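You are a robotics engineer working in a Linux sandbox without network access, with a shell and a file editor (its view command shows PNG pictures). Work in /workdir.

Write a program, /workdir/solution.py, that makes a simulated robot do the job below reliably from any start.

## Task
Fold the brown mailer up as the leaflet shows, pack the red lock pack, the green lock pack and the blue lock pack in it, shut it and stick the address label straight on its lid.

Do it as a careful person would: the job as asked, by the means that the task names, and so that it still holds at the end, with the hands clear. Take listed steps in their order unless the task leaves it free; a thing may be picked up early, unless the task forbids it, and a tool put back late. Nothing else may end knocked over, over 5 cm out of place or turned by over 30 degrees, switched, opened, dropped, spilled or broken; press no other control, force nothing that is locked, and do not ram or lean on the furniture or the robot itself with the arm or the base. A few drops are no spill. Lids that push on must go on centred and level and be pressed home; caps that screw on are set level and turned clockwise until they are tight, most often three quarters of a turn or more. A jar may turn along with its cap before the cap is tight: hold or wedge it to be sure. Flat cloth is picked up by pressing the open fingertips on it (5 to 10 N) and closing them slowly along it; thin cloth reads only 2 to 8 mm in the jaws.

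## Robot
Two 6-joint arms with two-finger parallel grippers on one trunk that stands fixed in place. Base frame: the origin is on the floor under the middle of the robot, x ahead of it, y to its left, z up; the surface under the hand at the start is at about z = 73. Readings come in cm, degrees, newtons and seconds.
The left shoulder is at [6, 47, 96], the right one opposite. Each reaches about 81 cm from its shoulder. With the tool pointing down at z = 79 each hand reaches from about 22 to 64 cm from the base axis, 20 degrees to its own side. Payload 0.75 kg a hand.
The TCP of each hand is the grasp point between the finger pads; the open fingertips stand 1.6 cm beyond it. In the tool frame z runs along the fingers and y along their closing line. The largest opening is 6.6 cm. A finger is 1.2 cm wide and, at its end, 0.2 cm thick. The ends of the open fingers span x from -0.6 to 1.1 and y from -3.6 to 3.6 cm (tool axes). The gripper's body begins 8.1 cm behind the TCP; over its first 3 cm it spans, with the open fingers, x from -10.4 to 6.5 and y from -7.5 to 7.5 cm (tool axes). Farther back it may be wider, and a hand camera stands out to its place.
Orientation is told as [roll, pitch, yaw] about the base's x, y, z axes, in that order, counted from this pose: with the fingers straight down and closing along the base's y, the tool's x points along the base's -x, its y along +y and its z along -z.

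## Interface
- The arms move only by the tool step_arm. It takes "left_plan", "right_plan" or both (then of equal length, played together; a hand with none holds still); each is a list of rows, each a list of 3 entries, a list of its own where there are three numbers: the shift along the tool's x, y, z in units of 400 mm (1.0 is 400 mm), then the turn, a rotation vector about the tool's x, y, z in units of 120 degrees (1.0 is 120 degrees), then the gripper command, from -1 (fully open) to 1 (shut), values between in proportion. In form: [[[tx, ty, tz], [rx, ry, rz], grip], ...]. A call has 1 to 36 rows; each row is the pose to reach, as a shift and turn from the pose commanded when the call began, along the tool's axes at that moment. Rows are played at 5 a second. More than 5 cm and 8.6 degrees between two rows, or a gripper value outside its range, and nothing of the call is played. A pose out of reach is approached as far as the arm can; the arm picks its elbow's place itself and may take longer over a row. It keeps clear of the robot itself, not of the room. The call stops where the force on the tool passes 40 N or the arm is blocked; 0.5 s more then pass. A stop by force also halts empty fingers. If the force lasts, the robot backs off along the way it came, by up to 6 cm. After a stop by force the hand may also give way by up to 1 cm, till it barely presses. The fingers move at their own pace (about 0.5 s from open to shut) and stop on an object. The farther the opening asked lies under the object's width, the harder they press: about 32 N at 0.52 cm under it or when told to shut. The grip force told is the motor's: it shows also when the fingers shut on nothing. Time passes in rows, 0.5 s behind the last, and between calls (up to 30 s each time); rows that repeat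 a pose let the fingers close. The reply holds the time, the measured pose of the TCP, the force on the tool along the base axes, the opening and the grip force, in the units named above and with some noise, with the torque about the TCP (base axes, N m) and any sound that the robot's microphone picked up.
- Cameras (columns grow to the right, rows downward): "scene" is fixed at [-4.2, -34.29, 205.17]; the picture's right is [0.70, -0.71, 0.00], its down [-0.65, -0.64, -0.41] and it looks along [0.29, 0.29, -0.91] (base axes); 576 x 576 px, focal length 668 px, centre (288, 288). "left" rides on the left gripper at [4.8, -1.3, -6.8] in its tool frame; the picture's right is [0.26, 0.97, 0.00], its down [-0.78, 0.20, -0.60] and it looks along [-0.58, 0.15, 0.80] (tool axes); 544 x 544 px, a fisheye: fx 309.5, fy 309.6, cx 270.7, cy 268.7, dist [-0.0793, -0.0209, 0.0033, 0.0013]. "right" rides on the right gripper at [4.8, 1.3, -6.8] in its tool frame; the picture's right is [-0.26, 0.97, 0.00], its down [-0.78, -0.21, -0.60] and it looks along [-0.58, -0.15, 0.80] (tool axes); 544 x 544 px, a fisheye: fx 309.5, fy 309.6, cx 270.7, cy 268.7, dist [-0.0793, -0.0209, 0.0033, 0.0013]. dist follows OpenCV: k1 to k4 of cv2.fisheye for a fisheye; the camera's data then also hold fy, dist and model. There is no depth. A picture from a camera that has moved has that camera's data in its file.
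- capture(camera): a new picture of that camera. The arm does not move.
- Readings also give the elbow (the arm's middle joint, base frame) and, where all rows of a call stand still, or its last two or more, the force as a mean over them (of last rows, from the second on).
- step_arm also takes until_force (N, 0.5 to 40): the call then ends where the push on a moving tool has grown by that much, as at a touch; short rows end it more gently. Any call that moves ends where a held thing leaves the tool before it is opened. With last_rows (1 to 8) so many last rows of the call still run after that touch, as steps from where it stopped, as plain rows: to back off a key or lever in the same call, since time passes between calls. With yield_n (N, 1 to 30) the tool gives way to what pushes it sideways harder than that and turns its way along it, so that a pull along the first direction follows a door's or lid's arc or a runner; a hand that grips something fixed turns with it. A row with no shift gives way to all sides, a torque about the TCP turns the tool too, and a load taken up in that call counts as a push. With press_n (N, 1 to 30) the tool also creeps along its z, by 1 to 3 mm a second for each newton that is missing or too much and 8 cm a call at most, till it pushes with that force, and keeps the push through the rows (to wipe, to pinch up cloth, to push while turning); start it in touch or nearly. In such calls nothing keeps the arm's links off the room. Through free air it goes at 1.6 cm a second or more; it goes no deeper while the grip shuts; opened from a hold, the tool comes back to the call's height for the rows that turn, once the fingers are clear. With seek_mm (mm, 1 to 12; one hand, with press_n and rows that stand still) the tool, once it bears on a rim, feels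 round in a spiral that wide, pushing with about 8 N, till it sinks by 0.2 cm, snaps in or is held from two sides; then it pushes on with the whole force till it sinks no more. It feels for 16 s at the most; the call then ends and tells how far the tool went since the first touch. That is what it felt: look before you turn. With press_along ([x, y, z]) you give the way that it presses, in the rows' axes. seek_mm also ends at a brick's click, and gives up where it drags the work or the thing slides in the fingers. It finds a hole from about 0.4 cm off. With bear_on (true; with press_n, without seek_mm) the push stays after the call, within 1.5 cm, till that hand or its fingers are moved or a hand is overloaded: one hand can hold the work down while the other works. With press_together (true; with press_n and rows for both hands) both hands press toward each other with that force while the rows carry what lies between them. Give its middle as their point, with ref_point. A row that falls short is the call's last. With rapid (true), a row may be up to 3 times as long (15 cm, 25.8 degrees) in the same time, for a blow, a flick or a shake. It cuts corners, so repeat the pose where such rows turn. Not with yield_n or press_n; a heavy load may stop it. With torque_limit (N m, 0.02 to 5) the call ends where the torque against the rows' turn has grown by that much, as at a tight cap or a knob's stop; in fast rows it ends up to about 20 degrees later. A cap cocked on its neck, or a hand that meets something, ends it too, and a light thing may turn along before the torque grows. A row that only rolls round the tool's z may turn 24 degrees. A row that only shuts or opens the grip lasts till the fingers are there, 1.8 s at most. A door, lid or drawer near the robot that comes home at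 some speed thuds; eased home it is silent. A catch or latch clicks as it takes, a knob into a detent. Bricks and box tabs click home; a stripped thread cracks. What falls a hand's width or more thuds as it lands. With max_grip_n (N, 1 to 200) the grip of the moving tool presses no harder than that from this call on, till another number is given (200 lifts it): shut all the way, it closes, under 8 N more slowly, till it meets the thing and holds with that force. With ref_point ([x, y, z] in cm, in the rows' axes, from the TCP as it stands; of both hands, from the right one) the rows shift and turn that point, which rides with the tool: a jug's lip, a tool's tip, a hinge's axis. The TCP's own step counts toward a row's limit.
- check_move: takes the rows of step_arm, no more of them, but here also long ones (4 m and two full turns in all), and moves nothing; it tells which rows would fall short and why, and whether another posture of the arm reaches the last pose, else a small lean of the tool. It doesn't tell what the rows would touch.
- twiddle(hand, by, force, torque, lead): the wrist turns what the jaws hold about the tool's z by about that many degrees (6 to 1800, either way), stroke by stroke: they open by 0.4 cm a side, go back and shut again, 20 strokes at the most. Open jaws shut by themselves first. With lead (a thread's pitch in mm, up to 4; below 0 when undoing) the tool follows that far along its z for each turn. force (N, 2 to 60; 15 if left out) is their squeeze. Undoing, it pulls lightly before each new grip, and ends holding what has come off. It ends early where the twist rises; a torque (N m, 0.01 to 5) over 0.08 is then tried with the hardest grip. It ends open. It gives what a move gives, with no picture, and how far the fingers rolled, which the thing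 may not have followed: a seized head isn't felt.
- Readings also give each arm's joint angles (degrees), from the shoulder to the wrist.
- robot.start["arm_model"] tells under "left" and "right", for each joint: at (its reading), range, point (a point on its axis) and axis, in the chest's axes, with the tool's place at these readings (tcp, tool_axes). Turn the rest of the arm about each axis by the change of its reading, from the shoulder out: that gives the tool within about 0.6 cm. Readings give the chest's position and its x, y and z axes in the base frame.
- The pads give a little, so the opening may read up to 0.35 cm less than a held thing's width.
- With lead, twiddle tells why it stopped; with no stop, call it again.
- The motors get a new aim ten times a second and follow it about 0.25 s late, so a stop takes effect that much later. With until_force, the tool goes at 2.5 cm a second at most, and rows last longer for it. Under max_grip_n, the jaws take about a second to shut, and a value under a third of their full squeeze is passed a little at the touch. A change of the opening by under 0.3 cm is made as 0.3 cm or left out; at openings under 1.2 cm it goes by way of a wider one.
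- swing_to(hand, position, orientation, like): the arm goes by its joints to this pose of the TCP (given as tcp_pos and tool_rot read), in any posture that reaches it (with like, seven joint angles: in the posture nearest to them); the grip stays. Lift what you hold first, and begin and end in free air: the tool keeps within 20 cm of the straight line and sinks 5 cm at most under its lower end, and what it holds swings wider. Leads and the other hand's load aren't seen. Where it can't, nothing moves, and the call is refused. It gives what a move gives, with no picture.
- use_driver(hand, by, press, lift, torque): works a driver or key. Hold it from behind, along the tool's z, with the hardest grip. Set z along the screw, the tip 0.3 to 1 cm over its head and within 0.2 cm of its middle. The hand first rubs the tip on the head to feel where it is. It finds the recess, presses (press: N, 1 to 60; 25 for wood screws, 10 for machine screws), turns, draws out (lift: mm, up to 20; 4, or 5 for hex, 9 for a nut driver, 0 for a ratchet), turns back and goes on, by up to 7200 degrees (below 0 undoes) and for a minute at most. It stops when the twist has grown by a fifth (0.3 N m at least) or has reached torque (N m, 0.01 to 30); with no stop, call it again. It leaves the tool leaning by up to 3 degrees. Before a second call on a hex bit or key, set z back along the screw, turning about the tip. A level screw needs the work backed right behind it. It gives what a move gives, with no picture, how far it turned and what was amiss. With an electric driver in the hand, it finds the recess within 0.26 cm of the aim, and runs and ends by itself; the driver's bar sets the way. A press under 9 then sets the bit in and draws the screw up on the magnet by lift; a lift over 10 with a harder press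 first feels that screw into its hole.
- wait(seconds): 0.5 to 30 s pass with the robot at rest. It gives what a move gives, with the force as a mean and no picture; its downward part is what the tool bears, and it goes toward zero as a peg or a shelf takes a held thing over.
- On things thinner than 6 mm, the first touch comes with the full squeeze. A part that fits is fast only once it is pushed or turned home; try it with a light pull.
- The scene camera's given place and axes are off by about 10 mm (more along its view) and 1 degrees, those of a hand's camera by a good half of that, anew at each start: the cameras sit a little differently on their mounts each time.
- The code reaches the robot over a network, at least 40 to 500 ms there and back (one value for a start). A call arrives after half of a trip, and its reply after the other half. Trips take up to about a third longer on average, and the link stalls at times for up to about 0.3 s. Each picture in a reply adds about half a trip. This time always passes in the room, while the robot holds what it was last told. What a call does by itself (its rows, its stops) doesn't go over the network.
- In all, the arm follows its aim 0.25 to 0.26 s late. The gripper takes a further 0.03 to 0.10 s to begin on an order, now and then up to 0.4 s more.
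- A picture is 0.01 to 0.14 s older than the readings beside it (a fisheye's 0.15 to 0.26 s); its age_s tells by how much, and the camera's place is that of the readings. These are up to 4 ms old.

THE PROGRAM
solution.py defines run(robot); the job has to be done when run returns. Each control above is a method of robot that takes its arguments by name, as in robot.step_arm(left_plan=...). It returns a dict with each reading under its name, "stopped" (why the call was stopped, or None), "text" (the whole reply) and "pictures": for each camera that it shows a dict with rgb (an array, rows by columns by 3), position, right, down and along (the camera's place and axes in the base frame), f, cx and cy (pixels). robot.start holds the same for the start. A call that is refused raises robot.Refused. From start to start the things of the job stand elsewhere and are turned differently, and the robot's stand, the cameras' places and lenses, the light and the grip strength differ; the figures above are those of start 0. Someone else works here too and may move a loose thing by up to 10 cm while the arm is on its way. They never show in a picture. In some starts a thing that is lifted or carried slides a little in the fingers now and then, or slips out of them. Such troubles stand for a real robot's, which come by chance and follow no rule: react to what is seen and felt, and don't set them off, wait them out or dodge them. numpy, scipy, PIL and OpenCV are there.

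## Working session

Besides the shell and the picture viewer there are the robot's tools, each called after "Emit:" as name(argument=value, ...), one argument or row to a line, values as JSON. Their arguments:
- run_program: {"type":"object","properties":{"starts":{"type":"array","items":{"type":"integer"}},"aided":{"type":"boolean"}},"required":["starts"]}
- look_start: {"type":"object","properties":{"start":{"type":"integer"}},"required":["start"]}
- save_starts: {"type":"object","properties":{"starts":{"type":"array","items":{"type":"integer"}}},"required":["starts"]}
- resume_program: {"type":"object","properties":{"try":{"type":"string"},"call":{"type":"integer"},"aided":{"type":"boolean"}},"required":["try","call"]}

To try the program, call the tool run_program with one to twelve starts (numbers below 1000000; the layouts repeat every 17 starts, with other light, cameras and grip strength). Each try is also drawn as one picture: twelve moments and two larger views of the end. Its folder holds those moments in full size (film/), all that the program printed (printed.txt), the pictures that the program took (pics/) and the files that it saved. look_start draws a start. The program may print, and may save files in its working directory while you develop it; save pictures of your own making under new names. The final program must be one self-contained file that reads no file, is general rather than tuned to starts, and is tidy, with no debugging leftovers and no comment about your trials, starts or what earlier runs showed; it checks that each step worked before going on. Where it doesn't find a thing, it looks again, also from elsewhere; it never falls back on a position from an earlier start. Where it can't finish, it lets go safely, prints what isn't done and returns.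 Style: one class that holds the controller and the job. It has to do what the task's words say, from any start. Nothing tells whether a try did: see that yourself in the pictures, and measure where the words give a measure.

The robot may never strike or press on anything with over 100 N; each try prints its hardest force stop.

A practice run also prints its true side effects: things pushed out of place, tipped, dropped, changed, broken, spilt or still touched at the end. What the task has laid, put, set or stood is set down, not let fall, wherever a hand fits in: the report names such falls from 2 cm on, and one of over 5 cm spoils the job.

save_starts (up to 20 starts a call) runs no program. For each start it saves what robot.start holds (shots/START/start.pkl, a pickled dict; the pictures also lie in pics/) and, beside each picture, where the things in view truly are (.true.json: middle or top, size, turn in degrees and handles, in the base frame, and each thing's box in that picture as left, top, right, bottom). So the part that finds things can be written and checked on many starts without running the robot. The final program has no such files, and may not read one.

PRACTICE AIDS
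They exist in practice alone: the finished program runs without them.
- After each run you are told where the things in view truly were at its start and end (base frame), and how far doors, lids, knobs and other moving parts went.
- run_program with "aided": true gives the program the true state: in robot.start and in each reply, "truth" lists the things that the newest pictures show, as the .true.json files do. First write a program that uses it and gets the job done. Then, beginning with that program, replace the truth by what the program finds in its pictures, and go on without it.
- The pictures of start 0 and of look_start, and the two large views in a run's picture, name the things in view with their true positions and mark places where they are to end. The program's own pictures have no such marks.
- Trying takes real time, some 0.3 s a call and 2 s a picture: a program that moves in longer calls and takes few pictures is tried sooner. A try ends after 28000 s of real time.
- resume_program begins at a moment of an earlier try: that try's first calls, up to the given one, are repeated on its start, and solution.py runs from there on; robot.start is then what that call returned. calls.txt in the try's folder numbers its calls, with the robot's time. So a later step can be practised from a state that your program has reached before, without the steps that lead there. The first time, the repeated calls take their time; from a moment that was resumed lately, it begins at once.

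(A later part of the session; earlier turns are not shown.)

View /workdir/tmp/a.png

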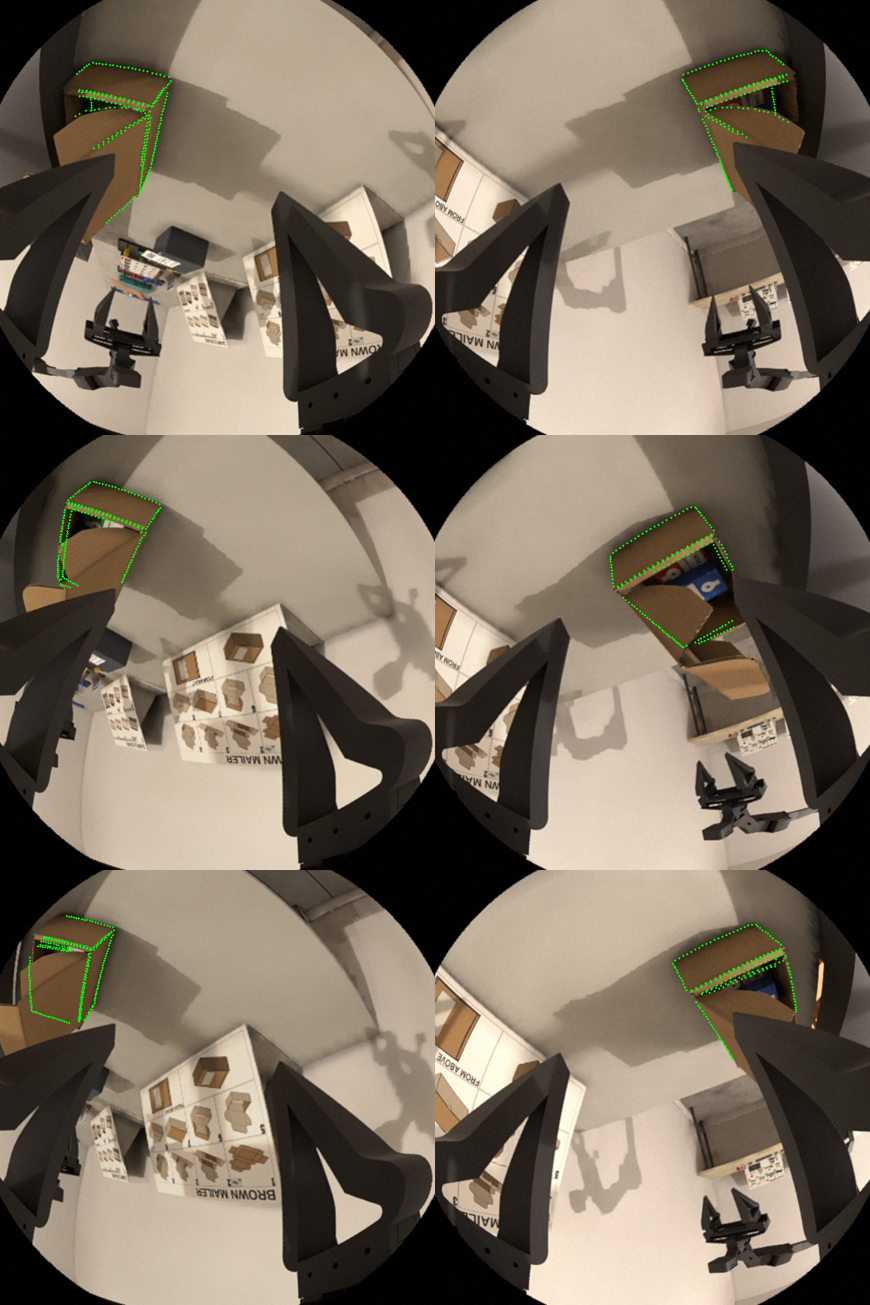

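```bash
cd /workdir && wc -l src/*.py && cat src/00_head.py src/10_motion.py
```

```text
   140 src/00_head.py
   245 src/10_motion.py
   341 src/20_vision.py
   148 src/25_things.py
   114 src/30_hands.py
   222 src/40_packs.py
   288 src/50_fold.py
   155 src/60_shut.py
   131 src/70_label.py
   251 src/80_job.py
  2035 total
"""Fold the brown mailer, pack the three lock packs, shut it and label it.

Lengths are in cm and angles in degrees. A pose is a 4 x 4 matrix. The box frame lies
on the table under the middle of the mailer's base, with X toward the lid and Y to the
left. Hand poses in it are written for either hand alike, with Y toward that hand's side.
"""
import re
from itertools import islice

import cv2
import numpy as np
from scipy.ndimage import binary_dilation, gaussian_filter, map_coordinates
from scipy.optimize import least_squares
from scipy.spatial import ConvexHull
from scipy.spatial.transform import Rotation

SIDE = {'left': 1, 'right': -1}
OTHER = {'left': 'right', 'right': 'left'}
TABLE = 73.0
CARD = 0.3
OPEN = 6.6
PACK = np.array([7.2, 4.8, 2.0])
LABEL = np.array([9.0, 6.0, 0.0])
FEEDER = np.array([12.0, 12.0, 7.5])
PLATFORM = np.array([18.0, 83.7])  # the x and z of the upper front edge of the robot's own platform
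COLOURS = ('red', 'green', 'blue')
JOINTS = [0, 1, 3, 4, 5, 6]
PLAY = np.array([0.14, 0.76, 0.48, 0.15, 0.2, 0.13])  # how far friction lets each joint trail
STIFFNESS = np.array([130, 500, 500, 140, 140, 60])  # of each joint, in N cm a degree
TIPS = np.array([[0.77, 3.4, 1.6], [0.77, -3.4, 1.6]])  # corners of the open fingers, in the tool frame
DOWN = np.diag([-1.0, 1.0, -1.0])
UP = np.array([0.0, 0.0, 1.0])


def turn(vector):
    return Rotation.from_rotvec(np.array(vector, float), degrees=True).as_matrix()


def turn_of(rotation):
    return Rotation.from_matrix(rotation).as_rotvec(degrees=True)


def tool_axes(angles):
    return Rotation.from_euler('xyz', angles, degrees=True).as_matrix() @ DOWN


def frame(rotation=None, origin=(0, 0, 0)):
    pose = np.eye(4)
    if rotation is not None:
        pose[:3, :3] = rotation
    pose[:3, 3] = origin
    return pose


def on_table(x, y, yaw):
    return frame(turn([0, 0, yaw]), [x, y, TABLE])


FLOOR = on_table(0, 0, 0)


def heading(pose):
    return np.degrees(np.arctan2(pose[1, 0], pose[0, 0]))


def inverse(pose):
    return frame(pose[:3, :3].T, -pose[:3, :3].T @ pose[:3, 3])


def carry(pose, points):
    return np.asarray(points, float) @ pose[:3, :3].T + pose[:3, 3]


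def unit(vectors):
    vectors = np.asarray(vectors, float)
    return vectors / (np.linalg.norm(vectors, axis=-1, keepdims=True) + 1e-12)


def between(a, b, share):
    swing = turn(share * turn_of(a[:3, :3].T @ b[:3, :3]))
    return frame(a[:3, :3] @ swing, a[:3, 3] + share * (b[:3, 3] - a[:3, 3]))


def apart(a, b):
    """Distance and angle between two poses."""
    return np.linalg.norm(a[:3, 3] - b[:3, 3]), np.linalg.norm(turn_of(a[:3, :3].T @ b[:3, :3]))


def sin(angle):
    return np.sin(np.radians(angle))


def cos(angle):
    return np.cos(np.radians(angle))


def corners(size):
    """The corners of a block that stands on the origin."""
    return np.array([[x, y, z] for x in (-0.5, 0.5) for y in (-0.5, 0.5) for z in (0, 1)]) * size


def outside(outline, points):
    """How far each point lies outside the convex hull of an outline in the plane (below 0: inside)."""
    sides = ConvexHull(outline[:, :2]).equations
    return (points[..., :2] @ sides[:, :2].T + sides[:, 2]).max(-1)


def blank_panels():
    """The flat blank. Each panel: parent, crease's distance, outward direction, outline."""
    def both(half):
        return half + [(x, -y) for x, y in half[::-1]]

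    ear = [(6.3, 9), (6.3, 14.2), (6.6, 14.45), (10.55, 14.45), (11.95, 12.1), (12.1, 9)]
    wing = [(12.5, 8.2), (13.1, 10), (14.2, 11.35), (15.6, 12.45), (17.5, 13.6), (21.1, 13.6), (23.05, 8.2)]
    inner = [(-5.7, 16.3), (-5.5, 22.55), (-4.3, 22.55), (-4.1, 22.85), (-2.2, 22.85), (-1.9, 22.55)]
    inner += [(-x, y) for x, y in inner[::-1]]
    panels = {
        'base': (None, 0, (0, 0), both([(-5.9, 9.33), (5.9, 9.33)])),
        'front': ('base', 5.9, (-1, 0), both([(-11.0, 0.01), (-12.2, 1.3), (-12.2, 9), (-5.9, 9)])),
        'back': ('base', 5.9, (1, 0), both([(5.9, 9), (12.2, 9)])),
        'lid': ('back', 12.2, (1, 0), both([(12.2, 8.2), (23.7, 8.2)])),
        'tuck': ('lid', 23.7, (1, 0), both([(23.7, 7.75), (27.4, 7.75), (28.8, 7.2), (29.35, 5.8)])),
    }
    for side, s in SIDE.items():
        for name, parent, crease, outline in (
                ('front ear', 'front', 9.0, [(-x, y) for x, y in ear]),
                ('back ear', 'back', 9.0, ear),
                ('wing', 'lid', 8.2, wing),
                ('outer', 'base', 9.33, [(-6.05, 9.33), (-6.05, 15.64), (6.05, 15.64), (6.05, 9.33)]),
                ('top', f'{side} outer', 15.64, [(-6.05, 15.64), (-5.7, 16.3), (5.7, 16.3), (6.05, 15.64)]),
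                ('inner', f'{side} top', 16.3, inner)):
            panels[f'{side} {name}'] = (parent, crease, (0, s), [(x, s * y) for x, y in outline])
    return panels


PANELS = blank_panels()
NAMES = list(PANELS)
Failed = RuntimeError  # a step could not be done


class MailerJob:
    """Drives the two arms through the job and watches the work with the hand cameras."""

    def __init__(self, robot):
        self.robot = robot
        self.now = robot.start
        self.chain, self.mount, self.sent, self.aim, self.width = {}, {}, {}, {}, {}
        self.offset = {hand: np.zeros(6) for hand in SIDE}  # true joint angles less the read ones
        self.sag = {hand: 0.2 * np.eye(6)[1] for hand in SIDE}  # where the joints rest beside their command
        self.slack = {hand: np.zeros(6) for hand in SIDE}  # the side of its play each joint is driven on
        self.force = {hand: np.zeros(3) for hand in SIDE}  # what each fingertip is meant to push with
        self.bend = {hand: np.zeros(6) for hand in SIDE}  # how far that force bends the joints
        self.mount_error = {hand: frame() for hand in SIDE}
        self.grey = {}
        self.box = on_table(28, 0, 0)
        self.fold = dict.fromkeys(NAMES, 0.0)
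        self.line = 0.0  # the y on which the mailer is worked on
        self.leftmost = 0.0  # the greatest y on which a pack is known to have the table under it
        self.packs = {}
        self.label = None  # its pose on the feeder
        self.swing = frame()  # how the right hand is turned aside about the fingertip that holds the label
        self.clicks = 0
        self.prepare_blank()
        for hand in SIDE:
            self.chain[hand] = self.read_chain(robot.start['arm_model'][hand])
            self.mount[hand] = inverse(self.read_pose(hand)) @ self.camera_pose(robot.start['pictures'][hand])
            self.width[hand] = OPEN
            self.sent[hand] = self.read_pose(hand)
            self.aim[hand] = self.joints(hand)

    # ------------------------------------------------------------------ arms

    def read_chain(self, model):
        axes = unit(np.array(model['axis'])[JOINTS])
        chest = np.array(self.now['chest position'])
        tool = Rotation.from_matrix(np.array(model['tool_axes']).T).as_matrix()
        return dict(zero=np.array(model['at'])[JOINTS], limits=np.array(model['range'])[JOINTS],
                    points=np.array(model['point'])[JOINTS] + chest, axes=axes,
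                    cross=np.array([np.cross(np.eye(3), axis) for axis in axes]),
                    tool=frame(tool, np.array(model['tcp']) + chest))

    def forward(self, hand, joints, jacobian=False):
        chain = self.chain[hand]
        rotation, origin, points, axes = np.eye(3), np.zeros(3), [], []
        for point, axis, cross, angle in zip(chain['points'], chain['axes'], chain['cross'], joints - chain['zero']):
            points.append(rotation @ point + origin)
            axes.append(rotation @ axis)
            step = np.eye(3) + sin(angle) * cross + (1 - cos(angle)) * cross @ cross
            origin = origin + rotation @ (point - step @ point)
            rotation = rotation @ step
        pose = frame(rotation, origin) @ chain['tool']
        if not jacobian:
            return pose
        return pose, np.vstack([np.cross(axes, pose[:3, 3] - np.array(points)).T, np.transpose(axes)])

    def solve(self, hand, goal, joints=None):
        """Joint angles for a tool pose, as near to it as the arm gets with its elbow and wrist bent the usual way."""
        limits = self.chain[hand]['limits']
        low = np.maximum(limits[:, 0] + 2, [-180, -180, 12, -160, 12, -180]) + self.offset[hand]
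        high = np.minimum(limits[:, 1] - 1.5, [180, 180, 180, 160, 180, 180]) + self.offset[hand]
        if joints is None:
            joints = np.array([45, 25, 85, 0, 70, 45.0])
            twist = (inverse(self.forward(hand, joints)) @ goal)[:2, :2]
            spin = np.degrees(np.arctan2(twist[1, 0] - twist[0, 1], np.trace(twist)))
            joints[5] += spin * np.sign(self.chain[hand]['axes'][5] @ self.chain[hand]['tool'][:3, 2])
            tries = [self.solve(hand, goal, np.clip(joints + [0, 0, 0, 0, 0, lap], low, high))
                     for lap in (0, -360, 360) if abs(joints[5] + lap) < 260]
            return min(tries, key=lambda joints: np.dot(apart(self.forward(hand, joints), goal), [5, 1]))
        weight = np.array([1, 1, 1, 12, 12, 12])
        for _ in range(40):
            pose, jacobian = self.forward(hand, joints, True)
            miss = np.r_[goal[:3, 3] - pose[:3, 3], np.radians(turn_of(goal[:3, :3] @ pose[:3, :3].T))] * weight
            jacobian = jacobian * weight[:, None]
            pull = jacobian.T @ miss
            jacobian[:, ((joints <= low) & (pull < 0)) | ((joints >= high) & (pull > 0))] = 0
            step = np.degrees(np.linalg.solve(jacobian.T @ jacobian + 0.3 * np.eye(6), jacobian.T @ miss))
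            joints = np.clip(joints + step * min(1, 15 / (np.abs(step).max() + 1e-9)), low, high)
            if np.abs(step).max() < 0.01:
                break
        return joints

    def route(self, hand, way):
        """The waypoints, with more between them where a wide turn has to follow the wrist's own joints."""
        last, joints, route = (self.aimed(hand), self.width[hand]), self.aim[hand] + self.offset[hand], []
        for pose, width, force in way:
            goal = self.solve(hand, pose)
            count = int(np.abs(goal - joints)[3:].max() / 21) + 1
            for share in np.arange(1, count) / count:
                turned = self.forward(hand, joints + share * (goal - joints))[:3, :3]
                route.append((frame(turned, between(last[0], pose, share)[:3, 3]), last[1] + share * (width - last[1]), force))
            route.append((pose, width, force))
            last, joints = (pose, width), goal
        return route

    def read_pose(self, hand):
        return frame(tool_axes(self.now[hand + '_tool_rot']), self.now[hand + '_tcp_pos'])

    def joints(self, hand, pose=None):
        """The joint angles as read, refined by the finer reading of the tool's pose."""
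        goal = self.read_pose(hand) if pose is None else pose
        joints = np.array(self.now[hand + '_joint angles'])[JOINTS]
        weight = np.array([1, 1, 1, 20, 20, 20])
        for _ in range(4):
            pose, jacobian = self.forward(hand, joints, True)
            miss = np.r_[goal[:3, 3] - pose[:3, 3], np.radians(turn_of(goal[:3, :3] @ pose[:3, :3].T))] * weight
            jacobian = jacobian * weight[:, None]
            joints = joints + np.degrees(np.linalg.solve(jacobian.T @ jacobian + np.eye(6), jacobian.T @ miss))
        return joints

    def tool(self, hand):
        """Where the tool truly is."""
        return self.forward(hand, self.joints(hand) + self.offset[hand])

    def aimed(self, hand):
        """Where the tool was last meant to be."""
        return self.forward(hand, self.aim[hand] + self.offset[hand])

    def move(self, left=None, right=None, pace=3.0, touching=False, rest=0, **options):
        """Take the hands through their waypoints, each (pose, opening, force); False if that was cut short.

        In free air the way starts from the measured pose, and what is missed at its end
        corrects the estimate of the sag.
        """
        ways = {hand: way if isinstance(way, list) else [way]
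                for hand, way in (('left', left), ('right', right)) if way is not None}
        if not touching:
            self.restart(ways)
            ways = {hand: self.route(hand, way) for hand, way in ways.items()}
        last = {hand: (self.aimed(hand), self.width[hand], self.force[hand]) for hand in ways}
        rows = []
        for index in range(max(map(len, ways.values()))):
            goal = {hand: way[min(index, len(way) - 1)] for hand, way in ways.items()}
            gaps = np.array([[*apart(last[hand][0], goal[hand][0]), np.linalg.norm(goal[hand][2] - last[hand][2])]
                             for hand in ways])
            count = max(1, int(np.ceil((gaps / [pace, min(7.0, 6 * pace), 4.0]).max() - 0.02)))
            for share in np.arange(1, count + 1) / count:
                rows.append({})
                for hand in ways:
                    width, force = (a + share * (b - a) for a, b in zip(last[hand][1:], goal[hand][1:]))
                    rows[-1][hand] = self.lead(hand, between(last[hand][0], goal[hand][0], share), force), width
            last = goal
        done = self.play(rows + rows[-1:] * rest, **options)
        if not done:
            holding = {hand: (self.aimed(hand), self.width[hand], 0.8 * self.force[hand])
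                       for hand in SIDE if hand not in ways and self.force[hand].any()}
            self.restart(SIDE)
            if holding:
                self.move(**holding, touching=True)
        elif not touching:
            for hand in ways:
                miss = np.clip(self.joints(hand) - self.aim[hand], -1, 1)
                self.sag[hand] = np.clip(self.sag[hand] + 0.25 * miss * np.abs(self.slack[hand]), -2, 2)
        return done

    def restart(self, hands):
        for hand in hands:
            self.aim[hand], self.force[hand], self.bend[hand] = self.joints(hand), np.zeros(3), np.zeros(6)

    def lead(self, hand, pose, force):
        """The command that brings the tool from its last aim to this true pose, pushing with this force.

        The joints are led by what the force bends them and by their friction's play.
        """
        joints = self.solve(hand, pose, self.aim[hand] + self.offset[hand]) - self.offset[hand]
        bend = self.forward(hand, joints, True)[1].T @ np.r_[force, np.cross(1.6 * pose[:3, 2], force)] / STIFFNESS
        step = joints + bend - self.aim[hand] - self.bend[hand]
        self.slack[hand] = np.clip(self.slack[hand] + step / 0.1, -1, 1)
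        self.aim[hand], self.force[hand], self.bend[hand] = joints, force, bend
        lever = np.linalg.norm((pose[:3, 3] - 12 * pose[:3, 2] - self.chain[hand]['points'][1])[:2]) / 50
        shoulder = np.eye(6)[1] * (lever - 0.8)  # the shoulder sags and sticks more, the farther the arm reaches
        return self.forward(hand, joints + bend - self.sag[hand] - shoulder + (PLAY + 0.55 * shoulder) * self.slack[hand])

    def play(self, rows, resume=3, **options):
        """Send rows of {hand: (command, opening)}, split to the limits of step_arm; False if they were cut short.

        Card that slides between the jaws stops a call as a lost thing does, so the rows go on after such a stop.
        """
        last, steps = {hand: self.sent[hand] for hand in rows[0]}, []
        for row in rows:
            gaps = np.array([apart(last[hand], row[hand][0]) for hand in row])
            count = max(1, int(np.ceil((gaps / [4.8, 8.4]).max())))
            steps += [{hand: (between(last[hand], pose, (k + 1) / count), width) for hand, (pose, width) in row.items()}
                      for k in range(count)]
            last = {hand: row[hand][0] for hand in row}
        idle = {hand: (self.sent[hand], self.width[hand]) for hand in SIDE if hand not in last}
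        for first in range(0, len(steps), 36):
            part, plans = steps[first:first + 36], {}
            for hand in last:
                shifts = [(inverse(self.sent[hand]) @ row[hand][0], row[hand][1]) for row in part]
                plans[hand + '_plan'] = [[(shift[:3, 3] / 40).tolist(), (turn_of(shift[:3, :3]) / 120).tolist(),
                                          float(np.clip(1 - 2 * width / OPEN, -1, 1))] for shift, width in shifts]
            self.now = self.robot.step_arm(**plans, **options)
            self.clicks += self.now['text'].count('click')
            for hand in last:
                self.sent[hand], self.width[hand] = part[-1][hand]
                if f'{hand} hand out of reach' in self.now['text']:
                    self.restart([hand])
                    self.sent[hand] = self.lead(hand, self.tool(hand), np.zeros(3))
            if self.now['stopped']:  # a stop takes the commands of both hands back to where they are
                self.sent = {hand: self.read_pose(hand) for hand in SIDE}
            lost = re.search(r'in row (\d+).*left the tool', self.now['text'])
            if lost and resume:
                rest = steps[first + int(lost[1]) - 1:]
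                return (not idle or self.play([idle], resume - 1)) and self.play(rest, resume - 1, **options)
            if self.now['stopped'] or 'out of reach' in self.now['text']:
                return False
        return True

    def go(self, left=None, right=None, within=0.25, **options):
        """Move through free air, then take up what the hands still miss."""
        ways = {hand: way if isinstance(way, list) else [way]
                for hand, way in (('left', left), ('right', right)) if way is not None}
        done = self.move(**ways, **options)
        for _ in range(2):
            off = {hand: way[-1] for hand, way in ways.items() if apart(self.tool(hand), self.aimed(hand))[0] > within}
            if done and off:
                done = self.move(**off)
        return done

    def grip(self, hand, width, **options):
        self.play([{hand: (self.sent[hand], width)}] * 3, **options)

    def tip(self, hand, point, angles, width=0.0, finger=0, place=None, force=(0, 0, 0)):
        """The waypoint that puts a fingertip on a point of the box frame (Y toward this hand's side).

        The angles are the wrist's lean toward its own side, its lean ahead and its spin. Finger -1
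        is the one on the hand's own side at no spin, 1 the other, 0 the middle between them.
        """
        s = -SIDE[hand]
        rotation = Rotation.from_euler('XYZ', np.multiply(angles, [s, 1, s]), degrees=True).as_matrix() @ DOWN
        end = [0.25, s * finger * (width / 2 + 0.1), 1.6]
        pose = frame(rotation, np.array(point, float) * [1, -s, 1] - rotation @ end)
        place = self.box if place is None else place
        return place @ pose, width, place[:3, :3] @ np.multiply(force, [1, -s, 1])

    def tip_at(self, hand, finger=0):
        """Where that fingertip is, in the same terms."""
        s = -SIDE[hand]
        end = [0.25, s * finger * (self.now[hand + '_width'] / 2 + 0.1), 1.6]
        return carry(inverse(self.box) @ self.tool(hand), end) * [1, -s, 1]

    def shifted(self, hand, shift, width=None, force=(0, 0, 0)):
        """The waypoint that lies this far, in base axes, from the last aim."""
        return frame(None, shift) @ self.aimed(hand), self.width[hand] if width is None else width, np.array(force, float)
```

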